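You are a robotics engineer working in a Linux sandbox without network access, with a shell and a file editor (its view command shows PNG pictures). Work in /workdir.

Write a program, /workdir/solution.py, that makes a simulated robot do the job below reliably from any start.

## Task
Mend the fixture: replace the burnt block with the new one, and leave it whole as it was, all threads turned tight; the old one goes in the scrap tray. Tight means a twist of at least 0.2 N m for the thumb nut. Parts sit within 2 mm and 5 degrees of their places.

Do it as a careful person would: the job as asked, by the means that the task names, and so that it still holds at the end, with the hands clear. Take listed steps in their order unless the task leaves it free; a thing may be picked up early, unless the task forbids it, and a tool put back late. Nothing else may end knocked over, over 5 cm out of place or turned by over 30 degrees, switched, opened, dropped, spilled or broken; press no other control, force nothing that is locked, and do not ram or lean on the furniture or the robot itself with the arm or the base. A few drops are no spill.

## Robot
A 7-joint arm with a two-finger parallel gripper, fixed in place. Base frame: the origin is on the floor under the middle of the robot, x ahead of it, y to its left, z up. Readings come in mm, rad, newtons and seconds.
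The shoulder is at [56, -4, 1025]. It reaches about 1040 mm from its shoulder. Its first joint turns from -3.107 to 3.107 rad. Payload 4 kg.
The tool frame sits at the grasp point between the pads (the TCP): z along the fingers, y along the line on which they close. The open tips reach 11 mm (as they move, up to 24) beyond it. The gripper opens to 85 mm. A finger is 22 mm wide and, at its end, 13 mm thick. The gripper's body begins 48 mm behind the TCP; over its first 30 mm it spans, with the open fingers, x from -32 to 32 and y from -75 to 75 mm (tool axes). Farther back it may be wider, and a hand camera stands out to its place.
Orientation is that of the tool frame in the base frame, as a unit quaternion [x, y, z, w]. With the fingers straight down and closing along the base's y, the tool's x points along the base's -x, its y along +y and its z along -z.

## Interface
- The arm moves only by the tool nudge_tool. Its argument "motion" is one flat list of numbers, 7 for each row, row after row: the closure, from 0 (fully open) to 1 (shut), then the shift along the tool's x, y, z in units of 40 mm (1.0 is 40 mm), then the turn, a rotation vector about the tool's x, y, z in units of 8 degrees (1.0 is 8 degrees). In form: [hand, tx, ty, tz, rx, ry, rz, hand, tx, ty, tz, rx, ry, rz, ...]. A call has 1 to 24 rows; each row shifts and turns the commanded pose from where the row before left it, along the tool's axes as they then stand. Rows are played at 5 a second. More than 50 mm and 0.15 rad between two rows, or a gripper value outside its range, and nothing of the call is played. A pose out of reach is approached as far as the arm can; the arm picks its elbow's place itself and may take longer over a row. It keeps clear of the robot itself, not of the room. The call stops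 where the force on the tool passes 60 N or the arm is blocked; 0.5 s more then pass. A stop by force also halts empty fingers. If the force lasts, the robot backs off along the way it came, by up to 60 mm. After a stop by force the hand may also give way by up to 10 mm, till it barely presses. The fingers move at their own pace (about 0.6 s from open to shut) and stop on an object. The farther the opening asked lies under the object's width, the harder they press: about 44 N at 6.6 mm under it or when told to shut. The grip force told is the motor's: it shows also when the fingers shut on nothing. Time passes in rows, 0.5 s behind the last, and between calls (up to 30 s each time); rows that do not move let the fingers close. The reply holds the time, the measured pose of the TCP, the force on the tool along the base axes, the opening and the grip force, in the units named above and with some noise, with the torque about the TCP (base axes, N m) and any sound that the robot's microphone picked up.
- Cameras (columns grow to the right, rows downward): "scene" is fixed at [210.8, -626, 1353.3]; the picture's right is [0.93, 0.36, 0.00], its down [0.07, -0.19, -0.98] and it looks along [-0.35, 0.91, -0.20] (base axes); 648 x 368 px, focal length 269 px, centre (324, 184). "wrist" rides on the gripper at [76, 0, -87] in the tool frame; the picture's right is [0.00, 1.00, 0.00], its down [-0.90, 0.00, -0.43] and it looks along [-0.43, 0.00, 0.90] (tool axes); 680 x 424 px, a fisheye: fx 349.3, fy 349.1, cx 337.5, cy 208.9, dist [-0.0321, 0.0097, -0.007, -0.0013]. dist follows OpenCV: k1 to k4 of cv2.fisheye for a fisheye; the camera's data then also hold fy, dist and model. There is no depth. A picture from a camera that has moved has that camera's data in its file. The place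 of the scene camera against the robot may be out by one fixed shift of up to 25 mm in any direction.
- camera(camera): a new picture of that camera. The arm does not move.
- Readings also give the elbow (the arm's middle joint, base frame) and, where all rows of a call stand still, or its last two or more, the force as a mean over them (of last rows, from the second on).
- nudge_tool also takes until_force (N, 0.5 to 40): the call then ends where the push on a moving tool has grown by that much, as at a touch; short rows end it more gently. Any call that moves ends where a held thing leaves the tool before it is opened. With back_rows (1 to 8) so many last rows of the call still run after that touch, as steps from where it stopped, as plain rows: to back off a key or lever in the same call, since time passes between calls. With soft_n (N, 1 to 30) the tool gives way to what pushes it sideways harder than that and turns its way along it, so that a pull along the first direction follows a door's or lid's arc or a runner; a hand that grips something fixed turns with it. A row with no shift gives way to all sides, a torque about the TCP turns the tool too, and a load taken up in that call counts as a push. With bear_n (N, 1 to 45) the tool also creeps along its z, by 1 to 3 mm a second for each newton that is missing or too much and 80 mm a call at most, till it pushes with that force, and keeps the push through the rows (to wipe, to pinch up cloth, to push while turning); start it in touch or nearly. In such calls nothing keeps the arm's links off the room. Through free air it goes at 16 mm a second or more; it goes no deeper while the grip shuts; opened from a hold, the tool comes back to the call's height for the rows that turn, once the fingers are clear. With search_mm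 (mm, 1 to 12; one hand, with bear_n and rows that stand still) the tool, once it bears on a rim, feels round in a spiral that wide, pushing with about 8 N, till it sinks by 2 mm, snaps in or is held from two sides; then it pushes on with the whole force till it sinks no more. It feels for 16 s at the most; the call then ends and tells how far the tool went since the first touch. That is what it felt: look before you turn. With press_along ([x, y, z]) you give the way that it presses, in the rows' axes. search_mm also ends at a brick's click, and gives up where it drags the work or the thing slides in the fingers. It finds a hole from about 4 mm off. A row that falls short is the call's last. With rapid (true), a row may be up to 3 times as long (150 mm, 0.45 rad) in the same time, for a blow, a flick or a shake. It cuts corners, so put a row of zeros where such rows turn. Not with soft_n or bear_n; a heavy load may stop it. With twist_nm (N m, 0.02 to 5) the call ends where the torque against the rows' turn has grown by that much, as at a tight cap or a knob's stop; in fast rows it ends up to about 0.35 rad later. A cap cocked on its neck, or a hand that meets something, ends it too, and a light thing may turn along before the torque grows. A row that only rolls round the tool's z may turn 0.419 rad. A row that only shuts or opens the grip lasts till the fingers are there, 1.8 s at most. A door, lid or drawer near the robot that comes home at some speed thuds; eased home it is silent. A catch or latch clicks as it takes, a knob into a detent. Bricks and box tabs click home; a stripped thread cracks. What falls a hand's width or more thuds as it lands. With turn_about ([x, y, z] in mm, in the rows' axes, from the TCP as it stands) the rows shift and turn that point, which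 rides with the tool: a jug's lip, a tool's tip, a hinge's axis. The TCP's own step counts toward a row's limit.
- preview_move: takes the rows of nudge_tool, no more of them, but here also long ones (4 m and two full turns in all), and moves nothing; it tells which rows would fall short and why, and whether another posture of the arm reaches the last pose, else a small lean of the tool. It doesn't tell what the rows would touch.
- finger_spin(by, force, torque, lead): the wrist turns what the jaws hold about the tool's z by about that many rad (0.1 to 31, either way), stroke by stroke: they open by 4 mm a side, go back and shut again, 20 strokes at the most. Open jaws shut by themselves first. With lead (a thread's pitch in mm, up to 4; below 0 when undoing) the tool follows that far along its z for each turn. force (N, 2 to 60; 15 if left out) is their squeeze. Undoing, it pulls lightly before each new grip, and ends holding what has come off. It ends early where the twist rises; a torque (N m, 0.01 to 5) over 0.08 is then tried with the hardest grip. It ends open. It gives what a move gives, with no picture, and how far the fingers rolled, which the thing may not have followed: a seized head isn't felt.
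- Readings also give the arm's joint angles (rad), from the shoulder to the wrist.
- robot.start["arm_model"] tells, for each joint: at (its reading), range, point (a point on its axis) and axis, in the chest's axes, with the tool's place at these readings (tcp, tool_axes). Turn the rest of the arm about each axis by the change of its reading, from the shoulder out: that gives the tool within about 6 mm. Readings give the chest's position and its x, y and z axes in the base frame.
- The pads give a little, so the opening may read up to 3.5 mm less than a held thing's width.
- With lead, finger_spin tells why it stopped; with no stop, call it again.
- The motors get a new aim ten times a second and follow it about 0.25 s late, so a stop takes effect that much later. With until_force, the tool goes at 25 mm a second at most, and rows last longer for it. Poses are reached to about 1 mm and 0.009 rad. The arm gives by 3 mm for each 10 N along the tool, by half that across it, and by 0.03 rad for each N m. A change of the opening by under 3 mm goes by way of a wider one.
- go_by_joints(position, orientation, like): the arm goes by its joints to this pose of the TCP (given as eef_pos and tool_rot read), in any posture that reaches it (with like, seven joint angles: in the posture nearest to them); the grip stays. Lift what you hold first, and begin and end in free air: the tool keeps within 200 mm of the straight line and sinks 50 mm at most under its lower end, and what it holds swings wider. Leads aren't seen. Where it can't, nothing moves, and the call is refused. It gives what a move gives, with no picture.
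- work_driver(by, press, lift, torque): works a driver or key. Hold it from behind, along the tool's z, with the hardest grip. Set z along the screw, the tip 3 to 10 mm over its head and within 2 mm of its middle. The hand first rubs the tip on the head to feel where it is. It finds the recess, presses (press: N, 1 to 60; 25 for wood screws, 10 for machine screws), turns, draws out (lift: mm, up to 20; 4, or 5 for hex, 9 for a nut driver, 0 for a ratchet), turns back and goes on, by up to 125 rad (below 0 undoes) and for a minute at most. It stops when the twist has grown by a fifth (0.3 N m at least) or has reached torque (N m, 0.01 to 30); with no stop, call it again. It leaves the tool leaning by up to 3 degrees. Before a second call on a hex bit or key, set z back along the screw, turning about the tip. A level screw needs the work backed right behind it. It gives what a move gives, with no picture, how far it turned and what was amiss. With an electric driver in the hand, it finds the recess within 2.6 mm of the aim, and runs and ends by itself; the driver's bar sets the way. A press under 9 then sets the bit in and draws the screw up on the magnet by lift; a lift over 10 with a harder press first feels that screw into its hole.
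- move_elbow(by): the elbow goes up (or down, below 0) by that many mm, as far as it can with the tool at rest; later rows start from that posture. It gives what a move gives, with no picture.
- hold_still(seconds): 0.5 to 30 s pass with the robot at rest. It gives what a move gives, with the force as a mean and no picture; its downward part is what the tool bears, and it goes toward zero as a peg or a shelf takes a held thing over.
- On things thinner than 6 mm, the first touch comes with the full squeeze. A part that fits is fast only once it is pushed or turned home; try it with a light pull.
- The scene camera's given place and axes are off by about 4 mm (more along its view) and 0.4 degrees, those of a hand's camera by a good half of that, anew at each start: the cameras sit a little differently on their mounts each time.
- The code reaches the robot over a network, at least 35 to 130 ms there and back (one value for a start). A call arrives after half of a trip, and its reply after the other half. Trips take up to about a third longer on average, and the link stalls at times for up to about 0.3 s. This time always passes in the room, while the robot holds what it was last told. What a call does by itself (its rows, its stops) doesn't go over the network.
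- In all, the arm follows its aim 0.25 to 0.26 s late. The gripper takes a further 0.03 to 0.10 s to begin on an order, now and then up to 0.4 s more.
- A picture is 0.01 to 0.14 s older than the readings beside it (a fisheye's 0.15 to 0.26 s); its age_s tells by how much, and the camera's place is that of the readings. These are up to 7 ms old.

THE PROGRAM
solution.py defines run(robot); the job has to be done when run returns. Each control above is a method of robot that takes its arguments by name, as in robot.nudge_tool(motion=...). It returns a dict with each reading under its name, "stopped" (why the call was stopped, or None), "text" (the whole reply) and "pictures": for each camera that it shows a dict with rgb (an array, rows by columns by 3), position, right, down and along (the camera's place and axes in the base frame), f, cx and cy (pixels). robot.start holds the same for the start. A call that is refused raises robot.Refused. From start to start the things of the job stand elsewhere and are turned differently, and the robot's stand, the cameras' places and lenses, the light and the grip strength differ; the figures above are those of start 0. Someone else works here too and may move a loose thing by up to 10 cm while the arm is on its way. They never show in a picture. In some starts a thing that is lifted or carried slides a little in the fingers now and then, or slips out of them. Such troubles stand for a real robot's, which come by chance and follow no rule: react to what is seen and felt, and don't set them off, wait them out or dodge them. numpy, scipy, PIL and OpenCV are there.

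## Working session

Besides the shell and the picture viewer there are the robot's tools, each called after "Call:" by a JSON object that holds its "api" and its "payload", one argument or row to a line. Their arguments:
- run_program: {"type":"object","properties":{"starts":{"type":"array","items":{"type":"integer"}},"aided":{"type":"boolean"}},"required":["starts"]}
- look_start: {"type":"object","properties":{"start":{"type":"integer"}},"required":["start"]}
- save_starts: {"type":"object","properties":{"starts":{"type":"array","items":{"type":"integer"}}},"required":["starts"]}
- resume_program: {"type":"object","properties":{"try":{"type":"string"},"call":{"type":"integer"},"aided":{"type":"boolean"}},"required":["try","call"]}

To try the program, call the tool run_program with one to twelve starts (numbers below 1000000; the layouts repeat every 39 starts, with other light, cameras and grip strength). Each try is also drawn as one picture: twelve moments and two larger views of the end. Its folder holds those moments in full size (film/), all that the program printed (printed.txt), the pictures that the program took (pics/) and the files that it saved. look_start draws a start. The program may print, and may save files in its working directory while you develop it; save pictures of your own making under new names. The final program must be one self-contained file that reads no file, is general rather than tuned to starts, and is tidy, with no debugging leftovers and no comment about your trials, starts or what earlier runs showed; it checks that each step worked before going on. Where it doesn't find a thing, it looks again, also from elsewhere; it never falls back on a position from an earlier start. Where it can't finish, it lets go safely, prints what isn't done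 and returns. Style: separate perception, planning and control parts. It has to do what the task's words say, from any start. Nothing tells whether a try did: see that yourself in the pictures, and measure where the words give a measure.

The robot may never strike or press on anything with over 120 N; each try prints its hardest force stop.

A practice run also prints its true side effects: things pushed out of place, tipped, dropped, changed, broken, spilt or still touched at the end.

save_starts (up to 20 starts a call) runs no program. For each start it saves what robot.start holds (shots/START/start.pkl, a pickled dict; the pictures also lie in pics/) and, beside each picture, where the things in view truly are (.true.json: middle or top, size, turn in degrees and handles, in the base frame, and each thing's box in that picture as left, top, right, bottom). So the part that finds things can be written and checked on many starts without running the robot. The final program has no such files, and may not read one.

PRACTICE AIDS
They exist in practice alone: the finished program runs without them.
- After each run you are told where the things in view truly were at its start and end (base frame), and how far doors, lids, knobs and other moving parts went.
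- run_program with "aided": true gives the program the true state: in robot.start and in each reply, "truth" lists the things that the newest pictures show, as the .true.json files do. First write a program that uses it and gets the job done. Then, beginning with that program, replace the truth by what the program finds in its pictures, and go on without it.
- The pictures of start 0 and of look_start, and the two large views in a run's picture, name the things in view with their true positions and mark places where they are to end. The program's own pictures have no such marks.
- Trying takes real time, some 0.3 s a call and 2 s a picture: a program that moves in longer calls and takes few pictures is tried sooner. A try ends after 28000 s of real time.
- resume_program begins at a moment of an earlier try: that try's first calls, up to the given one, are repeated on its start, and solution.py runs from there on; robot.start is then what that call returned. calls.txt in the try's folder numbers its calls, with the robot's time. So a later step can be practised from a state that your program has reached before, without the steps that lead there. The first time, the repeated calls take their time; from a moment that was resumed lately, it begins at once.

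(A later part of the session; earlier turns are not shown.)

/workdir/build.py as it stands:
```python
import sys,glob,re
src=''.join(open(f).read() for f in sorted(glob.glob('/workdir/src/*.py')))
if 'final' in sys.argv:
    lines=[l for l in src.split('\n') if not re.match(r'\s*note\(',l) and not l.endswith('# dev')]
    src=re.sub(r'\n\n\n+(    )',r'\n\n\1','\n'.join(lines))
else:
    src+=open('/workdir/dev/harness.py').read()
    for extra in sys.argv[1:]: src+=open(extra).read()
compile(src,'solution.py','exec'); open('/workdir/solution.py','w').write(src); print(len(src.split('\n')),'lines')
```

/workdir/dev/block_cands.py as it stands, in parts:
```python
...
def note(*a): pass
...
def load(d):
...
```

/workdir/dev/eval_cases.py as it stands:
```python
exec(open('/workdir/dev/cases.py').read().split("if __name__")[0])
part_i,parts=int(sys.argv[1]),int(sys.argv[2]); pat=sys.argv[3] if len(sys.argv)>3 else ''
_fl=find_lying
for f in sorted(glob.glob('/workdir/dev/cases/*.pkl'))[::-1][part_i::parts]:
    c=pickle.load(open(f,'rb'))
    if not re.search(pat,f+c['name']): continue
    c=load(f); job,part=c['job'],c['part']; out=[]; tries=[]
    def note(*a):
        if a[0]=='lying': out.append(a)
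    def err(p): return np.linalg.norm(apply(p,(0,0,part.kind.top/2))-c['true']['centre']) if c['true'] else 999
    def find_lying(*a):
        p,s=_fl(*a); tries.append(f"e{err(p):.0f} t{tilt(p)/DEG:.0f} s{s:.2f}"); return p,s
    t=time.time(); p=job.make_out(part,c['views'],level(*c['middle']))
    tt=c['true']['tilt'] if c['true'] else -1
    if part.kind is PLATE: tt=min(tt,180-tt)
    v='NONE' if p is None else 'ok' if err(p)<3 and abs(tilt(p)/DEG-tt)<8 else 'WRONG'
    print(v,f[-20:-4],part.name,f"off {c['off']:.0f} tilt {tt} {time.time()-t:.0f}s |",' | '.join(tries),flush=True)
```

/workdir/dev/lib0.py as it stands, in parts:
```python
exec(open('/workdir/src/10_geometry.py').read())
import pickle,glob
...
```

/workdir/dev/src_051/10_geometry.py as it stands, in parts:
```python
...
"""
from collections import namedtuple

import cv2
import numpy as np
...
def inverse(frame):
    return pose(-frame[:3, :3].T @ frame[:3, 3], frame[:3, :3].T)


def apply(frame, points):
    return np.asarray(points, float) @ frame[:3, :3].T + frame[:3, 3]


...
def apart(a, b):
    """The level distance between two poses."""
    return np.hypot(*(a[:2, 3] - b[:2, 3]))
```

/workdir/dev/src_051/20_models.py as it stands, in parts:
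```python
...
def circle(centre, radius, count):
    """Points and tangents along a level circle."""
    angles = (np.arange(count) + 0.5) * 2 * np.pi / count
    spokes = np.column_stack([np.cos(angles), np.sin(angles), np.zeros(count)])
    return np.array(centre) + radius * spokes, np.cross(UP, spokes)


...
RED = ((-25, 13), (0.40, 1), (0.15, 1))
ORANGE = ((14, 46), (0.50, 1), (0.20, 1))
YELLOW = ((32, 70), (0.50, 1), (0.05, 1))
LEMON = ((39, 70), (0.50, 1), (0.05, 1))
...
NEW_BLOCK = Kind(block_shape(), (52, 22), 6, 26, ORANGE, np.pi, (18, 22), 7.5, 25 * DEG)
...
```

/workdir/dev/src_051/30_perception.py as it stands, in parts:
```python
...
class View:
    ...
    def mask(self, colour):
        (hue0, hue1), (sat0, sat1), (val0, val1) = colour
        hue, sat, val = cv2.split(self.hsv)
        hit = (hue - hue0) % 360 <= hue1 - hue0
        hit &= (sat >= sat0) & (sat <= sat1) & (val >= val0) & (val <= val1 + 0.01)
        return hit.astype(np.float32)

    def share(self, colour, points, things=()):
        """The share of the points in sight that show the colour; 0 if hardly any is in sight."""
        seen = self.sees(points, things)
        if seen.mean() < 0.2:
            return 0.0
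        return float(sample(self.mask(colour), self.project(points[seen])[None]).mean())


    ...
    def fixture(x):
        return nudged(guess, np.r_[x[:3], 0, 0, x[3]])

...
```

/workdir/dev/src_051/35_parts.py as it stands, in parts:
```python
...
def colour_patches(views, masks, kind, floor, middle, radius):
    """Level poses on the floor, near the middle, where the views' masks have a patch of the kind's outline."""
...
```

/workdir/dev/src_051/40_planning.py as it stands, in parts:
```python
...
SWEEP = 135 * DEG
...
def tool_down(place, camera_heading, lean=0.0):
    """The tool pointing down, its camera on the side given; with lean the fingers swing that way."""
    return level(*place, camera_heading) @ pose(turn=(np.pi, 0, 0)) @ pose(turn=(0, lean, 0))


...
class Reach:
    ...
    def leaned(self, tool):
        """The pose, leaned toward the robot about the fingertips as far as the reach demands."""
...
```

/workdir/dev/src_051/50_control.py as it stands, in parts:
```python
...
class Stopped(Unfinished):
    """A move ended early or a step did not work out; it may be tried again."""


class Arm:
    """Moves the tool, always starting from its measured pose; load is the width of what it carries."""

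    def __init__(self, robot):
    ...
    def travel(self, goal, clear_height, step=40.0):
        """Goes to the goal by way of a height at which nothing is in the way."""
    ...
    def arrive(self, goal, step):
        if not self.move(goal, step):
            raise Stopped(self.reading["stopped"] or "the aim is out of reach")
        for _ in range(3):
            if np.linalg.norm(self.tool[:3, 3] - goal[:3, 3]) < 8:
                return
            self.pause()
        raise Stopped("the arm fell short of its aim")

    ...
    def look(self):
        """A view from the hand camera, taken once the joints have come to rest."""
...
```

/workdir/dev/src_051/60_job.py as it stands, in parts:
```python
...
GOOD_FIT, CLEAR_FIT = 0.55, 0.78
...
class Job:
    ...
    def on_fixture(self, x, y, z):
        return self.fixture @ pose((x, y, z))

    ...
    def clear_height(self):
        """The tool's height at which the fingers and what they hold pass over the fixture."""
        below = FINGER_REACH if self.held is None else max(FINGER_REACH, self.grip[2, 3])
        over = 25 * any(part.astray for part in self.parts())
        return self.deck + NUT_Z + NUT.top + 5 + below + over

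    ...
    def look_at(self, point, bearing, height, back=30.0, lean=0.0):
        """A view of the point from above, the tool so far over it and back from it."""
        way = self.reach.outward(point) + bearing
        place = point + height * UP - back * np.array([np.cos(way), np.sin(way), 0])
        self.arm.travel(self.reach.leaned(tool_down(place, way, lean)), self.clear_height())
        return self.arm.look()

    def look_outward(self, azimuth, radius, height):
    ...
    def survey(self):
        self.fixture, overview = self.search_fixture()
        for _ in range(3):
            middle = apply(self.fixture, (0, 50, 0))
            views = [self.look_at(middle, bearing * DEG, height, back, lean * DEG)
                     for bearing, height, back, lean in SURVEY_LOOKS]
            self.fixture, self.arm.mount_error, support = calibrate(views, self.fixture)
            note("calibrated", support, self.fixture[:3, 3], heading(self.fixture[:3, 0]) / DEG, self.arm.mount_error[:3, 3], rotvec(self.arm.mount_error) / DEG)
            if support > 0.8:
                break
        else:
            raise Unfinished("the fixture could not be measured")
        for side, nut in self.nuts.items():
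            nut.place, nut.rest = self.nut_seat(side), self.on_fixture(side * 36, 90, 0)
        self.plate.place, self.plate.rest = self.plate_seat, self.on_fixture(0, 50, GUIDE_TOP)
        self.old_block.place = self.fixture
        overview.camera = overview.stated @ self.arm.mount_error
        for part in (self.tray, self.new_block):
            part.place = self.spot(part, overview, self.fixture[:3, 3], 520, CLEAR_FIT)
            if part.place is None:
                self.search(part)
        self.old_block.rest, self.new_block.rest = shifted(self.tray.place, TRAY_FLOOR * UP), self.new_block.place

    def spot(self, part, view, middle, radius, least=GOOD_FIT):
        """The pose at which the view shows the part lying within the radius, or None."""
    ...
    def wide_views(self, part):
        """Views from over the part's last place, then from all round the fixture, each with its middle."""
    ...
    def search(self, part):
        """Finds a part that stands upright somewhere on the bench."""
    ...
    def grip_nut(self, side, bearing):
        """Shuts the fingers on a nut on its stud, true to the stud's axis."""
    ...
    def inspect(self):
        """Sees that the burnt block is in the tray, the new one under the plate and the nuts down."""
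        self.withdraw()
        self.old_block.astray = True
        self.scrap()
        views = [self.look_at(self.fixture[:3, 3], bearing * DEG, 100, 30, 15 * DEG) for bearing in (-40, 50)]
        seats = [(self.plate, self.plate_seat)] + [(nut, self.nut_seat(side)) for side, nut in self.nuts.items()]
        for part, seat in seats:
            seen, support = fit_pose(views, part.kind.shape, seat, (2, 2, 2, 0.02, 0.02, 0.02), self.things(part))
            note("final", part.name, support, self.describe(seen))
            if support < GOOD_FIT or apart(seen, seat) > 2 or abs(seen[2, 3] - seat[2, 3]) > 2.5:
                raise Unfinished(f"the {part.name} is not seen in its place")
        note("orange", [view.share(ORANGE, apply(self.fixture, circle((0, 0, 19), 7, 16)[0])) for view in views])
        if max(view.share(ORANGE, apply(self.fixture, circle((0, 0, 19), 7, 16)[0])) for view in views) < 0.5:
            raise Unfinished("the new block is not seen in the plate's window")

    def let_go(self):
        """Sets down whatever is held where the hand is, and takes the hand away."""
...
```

```bash
cd /workdir && cp -r src dev/src_056 && cat dev/edit.py && python3 - <<'E'
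exec(open('/workdir/dev/edit.py').read())
import re
def rep(f,a,b):
    s=open(f).read(); assert s.count(a)==1,(f,a,s.count(a)); open(f,'w').write(s.replace(a,b))
rep('src/10_geometry.py','from collections import namedtuple\n','from collections import namedtuple\nfrom contextlib import suppress\n')
rep('src/20_models.py','ORANGE = ((14, 46), (0.50, 1), (0.20, 1))\n','ORANGE = ((14, 40), (0.50, 1), (0.20, 1))\nORANGE_IN_GLARE = ((14, 50), (0.50, 1), (0.20, 1))\n')
rep('src/50_control.py','''    """A move ended early or a step did not work out; it may be tried again."""
''','''    """A move ended early or a step did not work out; it may be tried again."""


class FellShort(Stopped):
    """The arm met nothing, but could go only part of the way."""
''')
rep('src/50_control.py','''            raise Stopped(self.reading["stopped"] or "the aim is out of reach")
''','''            raise Stopped(self.reading["stopped"]) if self.reading["stopped"] else FellShort("the aim is out of reach")
''')
rep('src/50_control.py','raise Stopped("the arm fell short of its aim")','raise FellShort("the arm fell short of its aim")')
rep('src/60_job.py','''        """A view of the point from above, the tool so far over it and back from it."""
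''','''        """A view of the point from above, the tool so far over it and back from it, or as near that as it gets."""
''')
rep('src/60_job.py','''        self.arm.travel(self.reach.leaned(tool_down(place, way, lean)), self.clear_height())
        return self.arm.look()
''','''        with suppress(FellShort):
            self.arm.travel(self.reach.leaned(tool_down(place, way, lean)), self.clear_height())
        return self.arm.look()
''')
rep('src/60_job.py','''        overview.camera = overview.stated @ self.arm.mount_error
        for part in (self.tray, self.new_block):
            part.place = self.spot(part, overview, self.fixture[:3, 3], 520, CLEAR_FIT)
            if part.place is None:
''','''        overviews = overview, views[0]
        for view in overviews:
            view.camera = view.stated @ self.arm.mount_error
        for part in (self.tray, self.new_block):
            seen = (self.spot(part, view, self.fixture[:3, 3], 520, CLEAR_FIT) for view in overviews)
            part.place = next((place for place in seen if place is not None), None)
            if part.place is None:
''')
rep('src/60_job.py','''        note("orange", [view.share(ORANGE, apply(self.fixture, circle((0, 0, 19), 7, 16)[0])) for view in views])
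        if max(view.share(ORANGE, apply(self.fixture, circle((0, 0, 19), 7, 16)[0])) for view in views) < 0.5:
''','''        window = apply(self.fixture, circle((0, 0, 19), 7, 16)[0])
        note("orange", [view.share(ORANGE_IN_GLARE, window) for view in views])
        if max(view.share(ORANGE_IN_GLARE, window) for view in views) < 0.5:
''')
E
python3 build.py
time python3 dev/block_cands.py '03[1-9]' '04[1-9]' '05[1-7]' && python3 - <<'E'
import pickle,numpy as np
np.set_printoptions(suppress=True,precision=2,linewidth=170)
R=pickle.load(open('/tmp/bc.pkl','rb'))
T=[r for r in R if r['err']<6]; Fa=[r for r in R if r['err']>=6]
for key in ('s','cover'): print(key,np.nanpercentile([r[key] for r in T],[0,1,5,50,95,99,100]))
print(len(T),len(Fa))
for r in sorted(Fa,key=lambda r:-r['s'])[:45]: print(r['run'],r['k'],r['local'].round(),*(f"{k} {r[k]:.2f}" for k in ('err','s','cover','lemon','hue','tray','n','dist')))
E
```

```text
def sub(f,a,b,n=1):
    f='/workdir/src/'+f; s=open(f).read(); assert s.count(a)>=1,(f,a); open(f,'w').write(s.replace(a,b) if n==0 else s.replace(a,b,n))
def between(f,a,b,new):
    f='/workdir/src/'+f; s=open(f).read(); i=s.index(a); j=s.index(b,i+1) if b else len(s); open(f,'w').write(s[:i]+new+s[j:])
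1803 lines
s [0.68 0.73 0.79 0.92 0.99 1.   1.  ]
cover [0.36 0.49 0.57 0.71 0.81 0.82 0.84]
427 777
044_start2067 1 [200.  -8. -35.] err 20.40 s 0.92 cover 0.44 lemon 0.00 hue 33.68 tray 46.95 n 34.00 dist 500.96
043_start2045 1 [141. -10. -35.] err 20.29 s 0.80 cover 0.73 lemon 0.01 hue 30.56 tray 44.60 n 70.00 dist 511.44
047_start2067 1 [196.  -8. -35.] err 16.85 s 0.78 cover 0.52 lemon 0.00 hue 31.99 tray 46.89 n 44.00 dist 499.64
045_start2137 0 [119. -29. -35.] err 15.44 s 0.78 cover 0.71 lemon 0.00 hue 30.44 tray nan n 86.00 dist 546.98
043_start0 1 [198.  -9. -35.] err 19.98 s 0.75 cover 0.51 lemon 0.00 hue 30.86 tray 46.03 n 57.00 dist 515.93
031_start1003 0 [135. 162. -35.] err 16.15 s 0.73 cover 0.56 lemon 0.00 hue 28.78 tray 44.40 n 56.00 dist 647.83
041_start2040 1 [ 95. -53. -35.] err 14.63 s 0.69 cover 0.60 lemon 0.00 hue 29.55 tray 45.38 n 153.00 dist 469.22
052_start575048 0 [-146.  104.  -35.] err 12.69 s 0.69 cover 0.39 lemon 0.13 hue 37.80 tray 51.90 n 163.00 dist 501.15
049_start193855 1 [163. -41. -35.] err 18.17 s 0.67 cover 0.59 lemon 0.00 hue 30.51 tray 45.52 n 128.00 dist 500.88
041_start2084 1 [138. -13. -35.] err 15.48 s 0.67 cover 0.72 lemon 0.01 hue 32.36 tray 44.65 n 83.00 dist 494.73
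053_start889310 1 [-146.  103.  -35.] err 10.96 s 0.67 cover 0.54 lemon 0.00 hue 31.82 tray 47.37 n 128.00 dist 587.15
043_start2003 1 [170. -26. -35.] err 19.13 s 0.66 cover 0.59 lemon 0.01 hue 32.82 tray 51.11 n 105.00 dist 506.00
043_start2144 0 [177. 111. -35.] err 14.73 s 0.65 cover 0.54 lemon 0.02 hue 31.90 tray nan n 105.00 dist 643.79
049_start2144 0 [176. 112. -35.] err 15.64 s 0.65 cover 0.53 lemon 0.02 hue 31.86 tray nan n 106.00 dist 644.10
041_start2040 1 [ 66. -45. -35.] err 15.60 s 0.65 cover 0.56 lemon 0.00 hue 29.37 tray 45.38 n 160.00 dist 468.90
047_start2003 1 [169. -26. -35.] err 17.34 s 0.65 cover 0.59 lemon 0.00 hue 33.55 tray 50.78 n 106.00 dist 505.84
044_start2084 2 [136. -13. -35.] err 14.41 s 0.64 cover 0.58 lemon 0.00 hue 32.59 tray 50.44 n 179.00 dist 465.04
052_start575048 1 [-145.  102.  -35.] err 10.28 s 0.64 cover 0.48 lemon 0.12 hue 35.91 tray 51.72 n 143.00 dist 574.01
053_start889310 2 [-145.  102.  -35.] err 9.91 s 0.63 cover 0.56 lemon 0.00 hue 32.06 tray 47.39 n 130.00 dist 581.61
053_start359768 0 [-129.   83.  -35.] err 15.90 s 0.63 cover 0.47 lemon 0.01 hue 31.65 tray 45.58 n 138.00 dist 539.12
053_start693114 2 [146. -21. -35.] err 13.17 s 0.62 cover 0.60 lemon 0.00 hue 29.28 tray 44.30 n 153.00 dist 462.20
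041_start1007 1 [-144.  101.  -35.] err 8.55 s 0.62 cover 0.51 lemon 0.00 hue 31.05 tray 46.26 n 144.00 dist 565.16
047_start2084 2 [111. -29. -35.] err 15.84 s 0.61 cover 0.58 lemon 0.00 hue 34.34 tray 50.29 n 186.00 dist 464.76
044_start2123 2 [137. -13. -35.] err 15.47 s 0.61 cover 0.58 lemon 0.00 hue 32.99 tray 48.62 n 179.00 dist 465.44
041_start1007 0 [-146.  104.  -35.] err 11.75 s 0.61 cover 0.50 lemon 0.00 hue 31.33 tray 46.27 n 137.00 dist 509.49
053_start889310 2 [-130.   85.  -35.] err 13.54 s 0.61 cover 0.51 lemon 0.01 hue 31.39 tray 47.39 n 132.00 dist 568.75
053_start175822 1 [168.  33. -35.] err 14.98 s 0.61 cover 0.48 lemon 0.00 hue 31.43 tray 46.37 n 169.00 dist 567.80
045_start2131 1 [165. -41. -35.] err 19.33 s 0.61 cover 0.58 lemon 0.01 hue 32.56 tray 46.72 n 132.00 dist 482.75
044_start2044 1 [151. 107. -35.] err 16.73 s 0.61 cover 0.51 lemon 0.00 hue 30.67 tray 45.24 n 169.00 dist 573.20
053_start359768 0 [-148.  105.  -35.] err 13.29 s 0.61 cover 0.40 lemon 0.00 hue 31.39 tray 45.58 n 137.00 dist 559.46
053_start359768 1 [-129.   83.  -35.] err 15.52 s 0.60 cover 0.45 lemon 0.00 hue 31.57 tray 45.76 n 146.00 dist 555.80
041_start2040 0 [ 90. -36. -35.] err 15.41 s 0.60 cover 0.61 lemon 0.00 hue 28.92 tray nan n 104.00 dist 582.35
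047_start2131 2 [163. -40. -35.] err 17.42 s 0.60 cover 0.57 lemon 0.00 hue 32.83 tray 46.61 n 179.00 dist 465.46
049_start950696 1 [-144.  103.  -35.] err 10.87 s 0.59 cover 0.53 lemon 0.00 hue 34.37 tray 47.96 n 126.00 dist 597.42
043_start2045 2 [112. -29. -35.] err 15.27 s 0.59 cover 0.59 lemon 0.00 hue 30.67 tray 46.09 n 186.00 dist 481.88
031_start1003 1 [135. 161. -35.] err 15.59 s 0.59 cover 0.48 lemon 0.00 hue 30.49 tray 44.23 n 142.00 dist 583.39
044_start2123 2 [111. -29. -35.] err 14.89 s 0.59 cover 0.58 lemon 0.00 hue 33.44 tray 48.62 n 186.00 dist 465.05
052_start520890 1 [116. -27. -35.] err 16.55 s 0.59 cover 0.54 lemon 0.00 hue 32.31 tray 48.00 n 153.00 dist 476.74
047_start2131 1 [164. -41. -35.] err 18.64 s 0.59 cover 0.58 lemon 0.01 hue 33.37 tray 46.72 n 133.00 dist 481.68
049_start950696 2 [-144.  102.  -35.] err 10.24 s 0.59 cover 0.54 lemon 0.02 hue 34.37 tray 48.14 n 130.00 dist 580.29
041_start2084 2 [111. -29. -35.] err 15.99 s 0.59 cover 0.57 lemon 0.00 hue 31.26 tray 48.48 n 186.00 dist 464.20
049_start2138 1 [-145.  101.  -35.] err 9.76 s 0.59 cover 0.47 lemon 0.00 hue 29.84 tray 45.42 n 144.00 dist 573.10
041_start2138 1 [-144.  101.  -35.] err 9.30 s 0.59 cover 0.46 lemon 0.00 hue 29.84 tray 45.34 n 144.00 dist 573.81
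047_start2084 2 [136. -13. -35.] err 14.34 s 0.59 cover 0.57 lemon 0.00 hue 34.08 tray 50.29 n 179.00 dist 465.26
053_start506490 2 [153.   4. -35.] err 16.53 s 0.59 cover 0.55 lemon 0.00 hue 32.47 tray 47.16 n 153.00 dist 481.99
real	4m45.615s
user	8m52.494s
sys	0m22.541s
```

```bash
cd /workdir && python3 - <<'E'
import glob,re,os,numpy as np
np.set_printoptions(suppress=True,precision=2,linewidth=170)
S={}
def add(k,v,run): S.setdefault(k,[]).append((v,run))
for d in sorted(glob.glob('runs/04[1-9]_*')+glob.glob('runs/05[1-7]_*')):
    if not os.path.exists(d+'/notes.txt'): continue
    run=d[5:]
    for l in open(d+'/notes.txt'):
        w=l.split()
        if len(w)<3: continue
        if w[1]=='calibrated': add('calibrated',float(w[2]),run)
        if w[1]=='final': add('final '+w[-10] if 0 else 'final '+('plate' if 'plate' in l else 'nut'),float(re.search(r' (\d\.\d\d) \(',l).group(1)),run)
        if 'in the tray' in l and 'STEP' not in l: add('in the tray',float(w[-1]),run)
        if 'last look' in l: add('last look '+w[4],float(w[-2]),run)
        if 'as expected' in l: add('expected '+w[3],float(re.search(r'expected (\d\.\d\d)',l).group(1)),run)
for k,v in S.items():
    v.sort(); print(k.ljust(18),len(v),np.percentile([x for x,_ in v],[0,1,5,50]),v[:4])
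E
```

```text
calibrated         106 [0.96 0.97 0.97 0.99] [(0.96, '051_start16'), (0.97, '043_start2003'), (0.97, '045_start2130'), (0.97, '047_start2003')]
expected thumb     1410 [0.78 0.79 0.8  0.88] [(0.78, '041_start2138'), (0.78, '043_start2003'), (0.78, '043_start2045'), (0.78, '043_start2102')]
expected plate     509 [0.8  0.82 0.84 0.91] [(0.8, '045_start2140'), (0.81, '047_start20'), (0.81, '051_start26'), (0.81, '053_start173977')]
in the tray        214 [  0.     0.   923.08 973.68] [(0.0, '045_start2130'), (0.0, '045_start2131'), (0.0, '045_start2132'), (0.0, '045_start2133')]
expected block     360 [0.78 0.79 0.81 0.92] [(0.78, '043_start2115'), (0.78, '045_start2138'), (0.79, '045_start2130'), (0.79, '045_start2132')]
final plate        104 [0.9  0.93 0.94 0.97] [(0.9, '051_start2148'), (0.93, '049_start193855'), (0.94, '041_start1007'), (0.94, '044_start2067')]
final nut          208 [0.7  0.72 0.76 0.87] [(0.7, '044_start2067'), (0.71, '043_start2114'), (0.72, '051_start2005'), (0.72, '052_start548229')]
last look plate    95 [0.8  0.82 0.86 0.92] [(0.8, '049_start16'), (0.82, '051_start26'), (0.84, '051_start2114'), (0.86, '051_start16')]
last look block    91 [0.04 0.47 0.58 0.92] [(0.04, '049_start193855'), (0.52, '051_start26'), (0.54, '051_start2114'), (0.56, '051_start26')]
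last look thumb    92 [0.68 0.68 0.73 0.85] [(0.68, '049_start16'), (0.68, '049_start2138'), (0.68, '051_start2005'), (0.69, '051_start26')]
```

```bash
cd /workdir && python3 - <<'E'
import sys; sys.argv=['x']
exec(open('/workdir/dev/block_cands.py').read().split("if __name__")[0])
for d,k in (('runs/045_start2137',0),('runs/044_start2084',2),('runs/044_start2067',1),('runs/053_start693114',2)):
    run,job,T,V=load(d); v=V[k]; F=job.fixture
    print(run,'true',apply(inverse(F),T['new block']['centre']),'tray',apply(inverse(F),T['scrap tray']['centre']))
    for top in (46,40):
        m=v.mask(((14,top),*ORANGE[1:]))
        print(top,[apply(inverse(F),p[:3,3])[:2].round().tolist() for p in colour_patches([v],[m],NEW_BLOCK,job.bench,F[:3,3],520)])
E
python3 - <<'E'
import pickle,numpy as np
R=pickle.load(open('/tmp/bc.pkl','rb'))
print('far false',[(r['run'],r['k'],r['local'].round(),round(r['s'],2)) for r in R if r['err']>30])
G={}
for r in R: G.setdefault((r['run'],r['k']),[]).append(r)
for key,g in G.items():
    b=max(g,key=lambda r:r['s'])
    if b['err']>=6 and b['s']>0.55: print(key,round(b['err']),round(b['s'],2),b['n'],[(round(r['err']),round(r['s'],2)) for r in g])
E
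```

```text
045_start2137 true [134.29 -31.26 -21.78] tray [238.34 115.04 -19.78]
46 [[133.0, -32.0], [218.0, 195.0], [295.0, 183.0], [298.0, 205.0]]
40 [[133.0, -32.0], [-356.0, 147.0], [151.0, -33.0], [115.0, -31.0]]
044_start2084 true [124.45 -21.1  -21.08] tray [324.81 111.12 -19.08]
46 [[124.0, -21.0], [285.0, 90.0], [292.0, 169.0], [383.0, 67.0]]
40 [[124.0, -21.0], [108.0, -31.0], [140.0, -12.0], [-11.0, 81.0]]
044_start2067 true [179.63  -9.99 -21.55] tray [311.6   84.42 -19.55]
46 [[179.0, -10.0], [375.0, 44.0], [375.0, 82.0], [374.0, 100.0]]
40 [[179.0, -10.0], [161.0, -12.0], [197.0, -9.0], [2.0, 86.0]]
053_start693114 true [133.51 -23.   -21.61] tray [262.07  73.35 -19.61]
46 [[133.0, -24.0], [301.0, 230.0], [325.0, 119.0], [221.0, 20.0]]
40 [[133.0, -24.0], [115.0, -27.0], [151.0, -20.0], [-4.0, 90.0]]
far false [('031_start1004', 2, array([-5., 86., -0.]), 0.32), ('043_start0', 0, array([10., 82., -0.]), 0.31), ('043_start0', 2, array([-2., 90.,  0.]), 0.33), ('043_start2003', 1, array([-4., 74., -0.]), 0.3), ('043_start2114', 1, array([-3., 75.,  0.]), 0.31), ('044_start2020', 2, array([10., 83.,  0.]), 0.32), ('044_start2088', 2, array([-6., 86., -0.]), 0.3), ('045_start2135', 2, array([-5., 88.,  0.]), 0.33), ('047_start15', 0, array([14., 85.,  0.]), 0.31), ('047_start15', 2, array([-2., 90.,  0.]), 0.31), ('049_start127852', 1, array([-4., 74.,  0.]), 0.32), ('049_start127852', 2, array([-2., 75.,  0.]), 0.31), ('049_start193855', 1, array([-2., 90., -0.]), 0.33), ('049_start2138', 2, array([10., 86.,  0.]), 0.32), ('051_start2110', 1, array([ 6., 76., -0.]), 0.31), ('051_start2114', 1, array([-3., 75., -0.]), 0.33), ('052_start228440', 0, array([14., 73.,  0.]), 0.3), ('052_start503608', 1, array([ 1., 89., -0.]), 0.3), ('053_start173977', 0, array([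 6., 76., -0.]), 0.3), ('057_start786386', 1, array([-5., 87.,  0.]), 0.31)]
('043_start2045', 1) 20 0.8 70 [(1, 0.79), (16, 0.45), (20, 0.8)]
```

```bash
cd /workdir && head -12 dev/cases.py | cut -c1-200; (SRC=/workdir/dev/src_056 python3 dev/eval_cases.py 0 1 'new block' > /tmp/ev_old.txt 2>&1 &  python3 dev/eval_cases.py 0 1 'new block' > /tmp/ev_new.txt 2>&1; wait); cut -c1-130 /tmp/ev_old.txt; echo; cut -c1-130 /tmp/ev_new.txt
```

```text
exec(open('/workdir/dev/use.py').read())
import time
KINDS={'clamp plate':PLATE,'new block':NEW_BLOCK,'burnt block':OLD_BLOCK,'thumb nut':NUT,'scrap tray':TRAY}
def load(f):
    c=pickle.load(open(f,'rb'))
    import os; fn=f"/workdir/runs/{c['run']}/pics/000_wrist.png"; first=cv2.imread(fn) if os.path.exists(fn) else None
    gains=white_balance(first[...,::-1]) if first is not None else np.ones(3,np.float32)
    c['views']=[View({**p,'rgb':cv2.imdecode(p['rgb'],1)},tool,gap,c['E'],gains) for p,tool,gap in c['shots']]
    job=Job.__new__(Job); F=job.fixture=c['F']; job.held=None
    job.nuts={-1:Part('left thumb nut',NUT),1:Part('right thumb nut',NUT)}
    job.plate,job.old_block,job.new_block,job.tray=[Part(n,KINDS[n]) for n in ('clamp plate','burnt block','new block','scrap tray')]
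    for s,n in job.nuts.items(): n.place=job.nut_seat(s)
ok start193855_0228 new block off 48 tilt 0 5s | e1 t1 s0.78
ok 5_start2139_0290 new block off 2 tilt 0 5s | e1 t0 s0.70
ok 5_start2138_0249 new block off 8 tilt 0 5s | e0 t3 s0.63
ok 5_start2138_0234 new block off 102 tilt 0 9s | e139 t80 s0.00 | e0 t1 s0.64
NONE 5_start2136_0379 new block off 113 tilt 0 5s | e789 t71 s0.00
ok 5_start2135_0282 new block off 1 tilt 0 5s | e1 t1 s0.75
ok 5_start2133_0328 new block off 3 tilt 0 4s | e1 t1 s0.76
ok 5_start2133_0292 new block off 11 tilt 24 5s | e1 t26 s0.79
ok 5_start2131_0255 new block off 8 tilt 0 5s | e0 t1 s0.72
ok 4_start2020_0243 new block off 0 tilt 0 5s | e1 t1 s0.67
ok 4_start2020_0228 new block off 66 tilt 0 10s | e27 t71 s0.13 | e0 t1 s0.73
ok 1_start2005_0247 new block off 0 tilt 0 15s | e0 t2 s0.58 | e0 t2 s0.59 | e1 t2 s0.59
ok 1_start2005_0234 new block off 63 tilt 0 10s | e76 t92 s0.00 | e0 t2 s0.69
ok 1_start1009_0369 new block off 7 tilt 3 5s | e1 t2 s0.74
ok 1_start1004_0300 new block off 1 tilt 0 4s | e1 t0 s0.74
ok 1_start1004_0259 new block off 7 tilt 49 4s | e1 t50 s0.78
ok 1_start1001_0406 new block off 0 tilt 0 5s | e1 t0 s0.75
ok 028_start55_0301 new block off 1 tilt 0 5s | e2 t1 s0.63
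WRONG 027_start75_0562 new block off 999 tilt -1 4s | e999 t0 s0.76
ok 026_start83_0339 new block off 4 tilt 0 5s | e1 t0 s0.77
ok 026_start75_0295 new block off 1 tilt 0 5s | e1 t0 s0.77
ok 026_start71_0334 new block off 8 tilt 0 5s | e1 t1 s0.73
ok 026_start59_0295 new block off 2 tilt 0 5s | e1 t0 s0.68
ok 026_start59_0260 new block off 21 tilt 99 5s | e1 t98 s0.71
ok 026_start57_0290 new block off 3 tilt 0 5s | e1 t0 s0.75
ok 026_start48_0290 new block off 1 tilt 0 5s | e1 t1 s0.78
ok 025_start71_0346 new block off 5 tilt 0 5s | e1 t0 s0.71
ok 025_start66_0293 new block off 1 tilt 0 5s | e1 t0 s0.79
WRONG 025_start48_0327 new block off 999 tilt -1 4s | e999 t1 s0.71
ok 025_start47_0290 new block off 18 tilt 0 5s | e0 t0 s0.70
NONE 019_start71_0139 new block off 339 tilt 102 5s | e321 t79 s0.00
ok 019_start71_0120 new block off 12 tilt 102 13s | e1 t102 s0.59 | e2 t102 s0.59 | e7 t106 s0.41
ok 019_start71_0101 new block off 12 tilt 102 14s | e1 t102 s0.59 | e1 t102 s0.59 | e6 t106 s0.39
ok 019_start71_0072 new block off 33 tilt 102 19s | e11 t109 s0.27 | e1 t108 s0.50 | e1 t103 s0.51 | e1 t108 s0.50
NONE 019_start66_0290 new block off 473 tilt 99 13s | e896 t80 s0.06 | e931 t123 s0.20 | e947 t93 s0.15
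NONE 019_start66_0274 new block off 401 tilt 99 5s | e882 t116 s0.00
NONE 019_start66_0255 new block off 377 tilt 99 4s | e845 t82 s0.00
NONE 019_start66_0240 new block off 422 tilt 99 4s | e857 t81 s0.00
NONE 019_start66_0224 new block off 335 tilt 99 5s | e836 t109 s0.00
ok 019_start66_0178 new block off 3 tilt 0 5s | e1 t0 s0.77
ok 019_start66_0145 new block off 14 tilt 10 4s | e2 t9 s0.75
ok 019_start66_0096 new block off 2 tilt 0 4s | e1 t0 s0.78
ok 019_start66_0060 new block off 59 tilt 99 13s | e84 t74 s0.00 | e3 t110 s0.45 | e0 t98 s0.69
ok 019_start57_0413 new block off 2 tilt 0 5s | e1 t1 s0.78
ok 019_start57_0376 new block off 13 tilt 76 9s | e0 t76 s0.59 | e0 t76 s0.59
ok 019_start57_0328 new block off 1 tilt 0 5s | e0 t2 s0.65
ok 019_start57_0310 new block off 1 tilt 0 5s | e1 t2 s0.64
ok 019_start57_0289 new block off 1 tilt 0 5s | e0 t1 s0.67
ok 019_start57_0271 new block off 1 tilt 0 5s | e0 t1 s0.66
ok 019_start57_0254 new block off 1 tilt 0 5s | e1 t1 s0.64
ok 019_start57_0237 new block off 79 tilt 0 9s | e98 t68 s0.00 | e1 t1 s0.80
ok 019_start57_0181 new block off 1 tilt 0 5s | e1 t0 s0.77
ok 019_start57_0149 new block off 0 tilt 9 6s | e1 t9 s0.77
ok 019_start57_0095 new block off 7 tilt 0 5s | e1 t0 s0.75
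ok 019_start57_0060 new block off 43 tilt 136 10s | e63 t112 s0.00 | e1 t136 s0.71
ok 019_start55_0332 new block off 16 tilt 0 6s | e2 t2 s0.69
ok 019_start55_0278 new block off 2 tilt 0 5s | e1 t1 s0.64
ok 019_start55_0262 new block off 106 tilt 0 10s | e118 t80 s0.00 | e2 t5 s0.71
ok 019_start55_0213 new block off 1 tilt 0 5s | e1 t0 s0.73
ok 019_start55_0182 new block off 3 tilt 21 5s | e1 t21 s0.74
ok 019_start55_0135 new block off 6 tilt 0 5s | e1 t0 s0.73
ok 019_start55_0096 new block off 22 tilt 99 28s | e0 t98 s0.56 | e0 t98 s0.55 | e0 t98 s0.56 | e0 t98 s0.55 | e83 t80 s0.00 | e84
ok 019_start55_0062 new block off 43 tilt 99 19s | e66 t76 s0.00 | e1 t99 s0.55 | e1 t99 s0.55 | e1 t99 s0.55
NONE 019_start47_0166 new block off 343 tilt 99 5s | e356 t98 s0.00
ok 019_start47_0150 new block off 15 tilt 99 14s | e1 t98 s0.56 | e1 t98 s0.56 | e2 t98 s0.41
ok 019_start47_0133 new block off 40 tilt 99 18s | e1 t98 s0.55 | e1 t98 s0.55 | e1 t98 s0.54 | e1 t98 s0.55
ok 019_start47_0078 new block off 1 tilt 0 5s | e1 t0 s0.63
ok 019_start47_0062 new block off 132 tilt 0 8s | e150 t74 s0.00 | e1 t2 s0.63
ok 019_start40_0294 new block off 8 tilt 136 4s | e1 t136 s0.76
ok 019_start40_0279 new block off 8 tilt 136 5s | e1 t136 s0.77
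ok 019_start40_0263 new block off 8 tilt 136 5s | e1 t136 s0.77
ok 019_start40_0245 new block off 8 tilt 136 5s | e1 t136 s0.78
ok 019_start40_0227 new block off 8 tilt 136 5s | e1 t136 s0.77
ok 019_start40_0210 new block off 8 tilt 136 4s | e1 t136 s0.75
ok 019_start40_0194 new block off 32 tilt 136 4s | e1 t136 s0.76
ok 019_start40_0150 new block off 47 tilt 139 8s | e24 t99 s0.15 | e1 t138 s0.75
ok 019_start40_0099 new block off 21 tilt 0 4s | e1 t1 s0.74
ok 019_start40_0061 new block off 98 tilt 0 8s | e122 t76 s0.00 | e0 t0 s0.81

ok start193855_0228 new block off 48 tilt 0 5s | e1 t1 s0.78
ok 5_start2139_0290 new block off 2 tilt 0 5s | e1 t0 s0.70
ok 5_start2138_0249 new block off 8 tilt 0 5s | e0 t3 s0.63
ok 5_start2138_0234 new block off 102 tilt 0 9s | e139 t80 s0.00 | e0 t2 s0.64
NONE 5_start2136_0379 new block off 113 tilt 0 5s | e789 t71 s0.00
ok 5_start2135_0282 new block off 1 tilt 0 5s | e1 t1 s0.74
ok 5_start2133_0328 new block off 3 tilt 0 5s | e1 t1 s0.76
ok 5_start2133_0292 new block off 11 tilt 24 5s | e1 t26 s0.79
ok 5_start2131_0255 new block off 8 tilt 0 5s | e0 t1 s0.72
ok 4_start2020_0243 new block off 0 tilt 0 5s | e1 t1 s0.66
ok 4_start2020_0228 new block off 66 tilt 0 10s | e27 t71 s0.13 | e0 t1 s0.73
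ok 1_start2005_0247 new block off 0 tilt 0 15s | e0 t2 s0.58 | e0 t2 s0.59 | e1 t2 s0.59
ok 1_start2005_0234 new block off 63 tilt 0 10s | e76 t92 s0.00 | e0 t2 s0.69
ok 1_start1009_0369 new block off 7 tilt 3 5s | e1 t2 s0.74
ok 1_start1004_0300 new block off 1 tilt 0 5s | e1 t0 s0.73
ok 1_start1004_0259 new block off 7 tilt 49 5s | e1 t50 s0.75
ok 1_start1001_0406 new block off 0 tilt 0 5s | e1 t0 s0.75
ok 028_start55_0301 new block off 1 tilt 0 4s | e2 t1 s0.63
WRONG 027_start75_0562 new block off 999 tilt -1 4s | e999 t0 s0.75
ok 026_start83_0339 new block off 4 tilt 0 4s | e1 t0 s0.76
ok 026_start75_0295 new block off 1 tilt 0 5s | e1 t0 s0.76
ok 026_start71_0334 new block off 8 tilt 0 5s | e1 t0 s0.70
ok 026_start59_0295 new block off 2 tilt 0 5s | e1 t0 s0.68
ok 026_start59_0260 new block off 21 tilt 99 5s | e1 t98 s0.71
ok 026_start57_0290 new block off 3 tilt 0 5s | e1 t0 s0.74
ok 026_start48_0290 new block off 1 tilt 0 5s | e1 t1 s0.78
ok 025_start71_0346 new block off 5 tilt 0 5s | e1 t0 s0.68
ok 025_start66_0293 new block off 1 tilt 0 4s | e1 t0 s0.79
WRONG 025_start48_0327 new block off 999 tilt -1 4s | e999 t1 s0.70
ok 025_start47_0290 new block off 18 tilt 0 4s | e0 t0 s0.70
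NONE 019_start71_0139 new block off 339 tilt 102 5s | e321 t79 s0.00
ok 019_start71_0120 new block off 12 tilt 102 14s | e2 t102 s0.55 | e2 t102 s0.55 | e1 t102 s0.55
ok 019_start71_0101 new block off 12 tilt 102 13s | e1 t102 s0.55 | e1 t102 s0.55 | e6 t106 s0.35
ok 019_start71_0072 new block off 33 tilt 102 9s | e25 t72 s0.00 | e1 t108 s0.40
NONE 019_start66_0290 new block off 473 tilt 99 4s | e896 t80 s0.06
NONE 019_start66_0274 new block off 401 tilt 99 5s | e882 t116 s0.00
NONE 019_start66_0255 new block off 377 tilt 99 4s | e845 t82 s0.00
NONE 019_start66_0240 new block off 422 tilt 99 5s | e857 t81 s0.00
NONE 019_start66_0224 new block off 335 tilt 99 4s | e836 t109 s0.00
ok 019_start66_0178 new block off 3 tilt 0 4s | e1 t0 s0.77
ok 019_start66_0145 new block off 14 tilt 10 5s | e2 t9 s0.75
ok 019_start66_0096 new block off 2 tilt 0 4s | e1 t0 s0.77
ok 019_start66_0060 new block off 59 tilt 99 13s | e84 t74 s0.00 | e3 t110 s0.45 | e0 t98 s0.67
ok 019_start57_0413 new block off 2 tilt 0 5s | e1 t0 s0.78
ok 019_start57_0376 new block off 13 tilt 76 5s | e0 t76 s0.54
ok 019_start57_0328 new block off 1 tilt 0 5s | e0 t1 s0.65
ok 019_start57_0310 new block off 1 tilt 0 5s | e1 t2 s0.64
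ok 019_start57_0289 new block off 1 tilt 0 5s | e0 t1 s0.67
ok 019_start57_0271 new block off 1 tilt 0 5s | e0 t1 s0.66
ok 019_start57_0254 new block off 1 tilt 0 5s | e1 t2 s0.64
ok 019_start57_0237 new block off 79 tilt 0 9s | e98 t68 s0.00 | e1 t1 s0.80
ok 019_start57_0181 new block off 1 tilt 0 5s | e1 t0 s0.77
ok 019_start57_0149 new block off 0 tilt 9 6s | e1 t9 s0.70
ok 019_start57_0095 new block off 7 tilt 0 5s | e1 t0 s0.75
ok 019_start57_0060 new block off 43 tilt 136 9s | e63 t112 s0.00 | e1 t136 s0.70
ok 019_start55_0332 new block off 16 tilt 0 5s | e2 t2 s0.69
ok 019_start55_0278 new block off 2 tilt 0 5s | e1 t1 s0.64
ok 019_start55_0262 new block off 106 tilt 0 10s | e118 t80 s0.00 | e2 t5 s0.71
ok 019_start55_0213 new block off 1 tilt 0 5s | e1 t0 s0.73
ok 019_start55_0182 new block off 3 tilt 21 6s | e1 t21 s0.74
ok 019_start55_0135 new block off 6 tilt 0 5s | e1 t0 s0.73
ok 019_start55_0096 new block off 22 tilt 99 24s | e0 t98 s0.55 | e0 t98 s0.56 | e0 t98 s0.55 | e1 t98 s0.54 | e84 t80 s0.00
ok 019_start55_0062 new block off 43 tilt 99 18s | e66 t76 s0.00 | e1 t99 s0.55 | e1 t99 s0.55 | e1 t99 s0.55
NONE 019_start47_0166 new block off 343 tilt 99 5s | e356 t98 s0.00
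ok 019_start47_0150 new block off 15 tilt 99 14s | e1 t98 s0.56 | e1 t98 s0.56 | e2 t98 s0.41
ok 019_start47_0133 new block off 40 tilt 99 18s | e1 t98 s0.54 | e1 t98 s0.55 | e1 t98 s0.54 | e1 t98 s0.55
ok 019_start47_0078 new block off 1 tilt 0 5s | e1 t1 s0.64
ok 019_start47_0062 new block off 132 tilt 0 9s | e150 t74 s0.00 | e1 t2 s0.63
ok 019_start40_0294 new block off 8 tilt 136 5s | e1 t136 s0.75
ok 019_start40_0279 new block off 8 tilt 136 5s | e1 t136 s0.75
ok 019_start40_0263 new block off 8 tilt 136 4s | e1 t136 s0.76
ok 019_start40_0245 new block off 8 tilt 136 4s | e1 t136 s0.76
ok 019_start40_0227 new block off 8 tilt 136 5s | e1 t136 s0.76
ok 019_start40_0210 new block off 8 tilt 136 4s | e1 t136 s0.74
ok 019_start40_0194 new block off 32 tilt 136 5s | e1 t136 s0.75
ok 019_start40_0150 new block off 47 tilt 139 8s | e24 t99 s0.15 | e1 t138 s0.75
ok 019_start40_0099 new block off 21 tilt 0 5s | e1 t1 s0.73
ok 019_start40_0061 new block off 98 tilt 0 9s | e122 t76 s0.00 | e0 t0 s0.80
```

```bash
cd /workdir && python3 - <<'E'
import glob,json,numpy as np
lay={}
for f in glob.glob('shots/*/pics/*.true.json'):
    s=int(f.split('/')[1]); t=json.load(open(f)); t=t['things'] if isinstance(t,dict) else t
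    for x in t:
        if x['name']=='clamp plate' and 'centre' in x: lay[s%39]=x['centre'][:2]
for k,c in sorted(lay.items(),key=lambda kc:np.hypot(kc[1][0]-60,kc[1][1]))[:12]: print(k,c,round(np.hypot(c[0]-60,c[1])))
print(786386%39,len(lay))
E
cat > dev/p_views.py <<'E'

# survey, then every search view, four-sided looks at the nearest places, then a nut grip
def _run(robot):
    job = Job(robot); arm = job.arm
    job.survey(); out = []
    tray, block = job.tray.place, job.new_block.place
    travel = arm.travel
    def told(*a):
        try: travel(*a)
        except Stopped as e:
            out.append(f"<{type(e).__name__}>"); raise
    arm.travel = told
    job.new_block.place = None
    for view, middle in job.wide_views(job.new_block):
        t, b = job.spot(job.tray, view, middle, 520), job.spot(job.new_block, view, middle, 520, CLEAR_FIT)
        out.append(f"{'-' if t is None else round(apart(t, tray))}/{'-' if b is None else round(apart(b, block))}")
    job.new_block.place = block
    job.plate.place = job.on_fixture(-30, -10, 0)
    for view, middle in job.wide_views(job.plate): out.append("v")
    job.plate.place = job.plate_seat
    job.grip_nut(-1, -SWEEP); job.let_go()
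    print("VIEWS", *out, "gripped")
E
python3 build.py dev/p_views.py
```

```text
29 [243.0, 426.0] 464
18 [207.0, 462.0] 485
19 [172.0, 497.0] 509
35 [278.0, 462.0] 511
9 [278.0, 462.0] 511
25 [278.0, 462.0] 511
0 [278.0, 462.0] 511
14 [278.0, 462.0] 511
15 [243.0, 497.0] 530
17 [136.0, 532.0] 537
27 [207.0, 532.0] 552
21 [207.0, 532.0] 552
29 39
1825 lines
```

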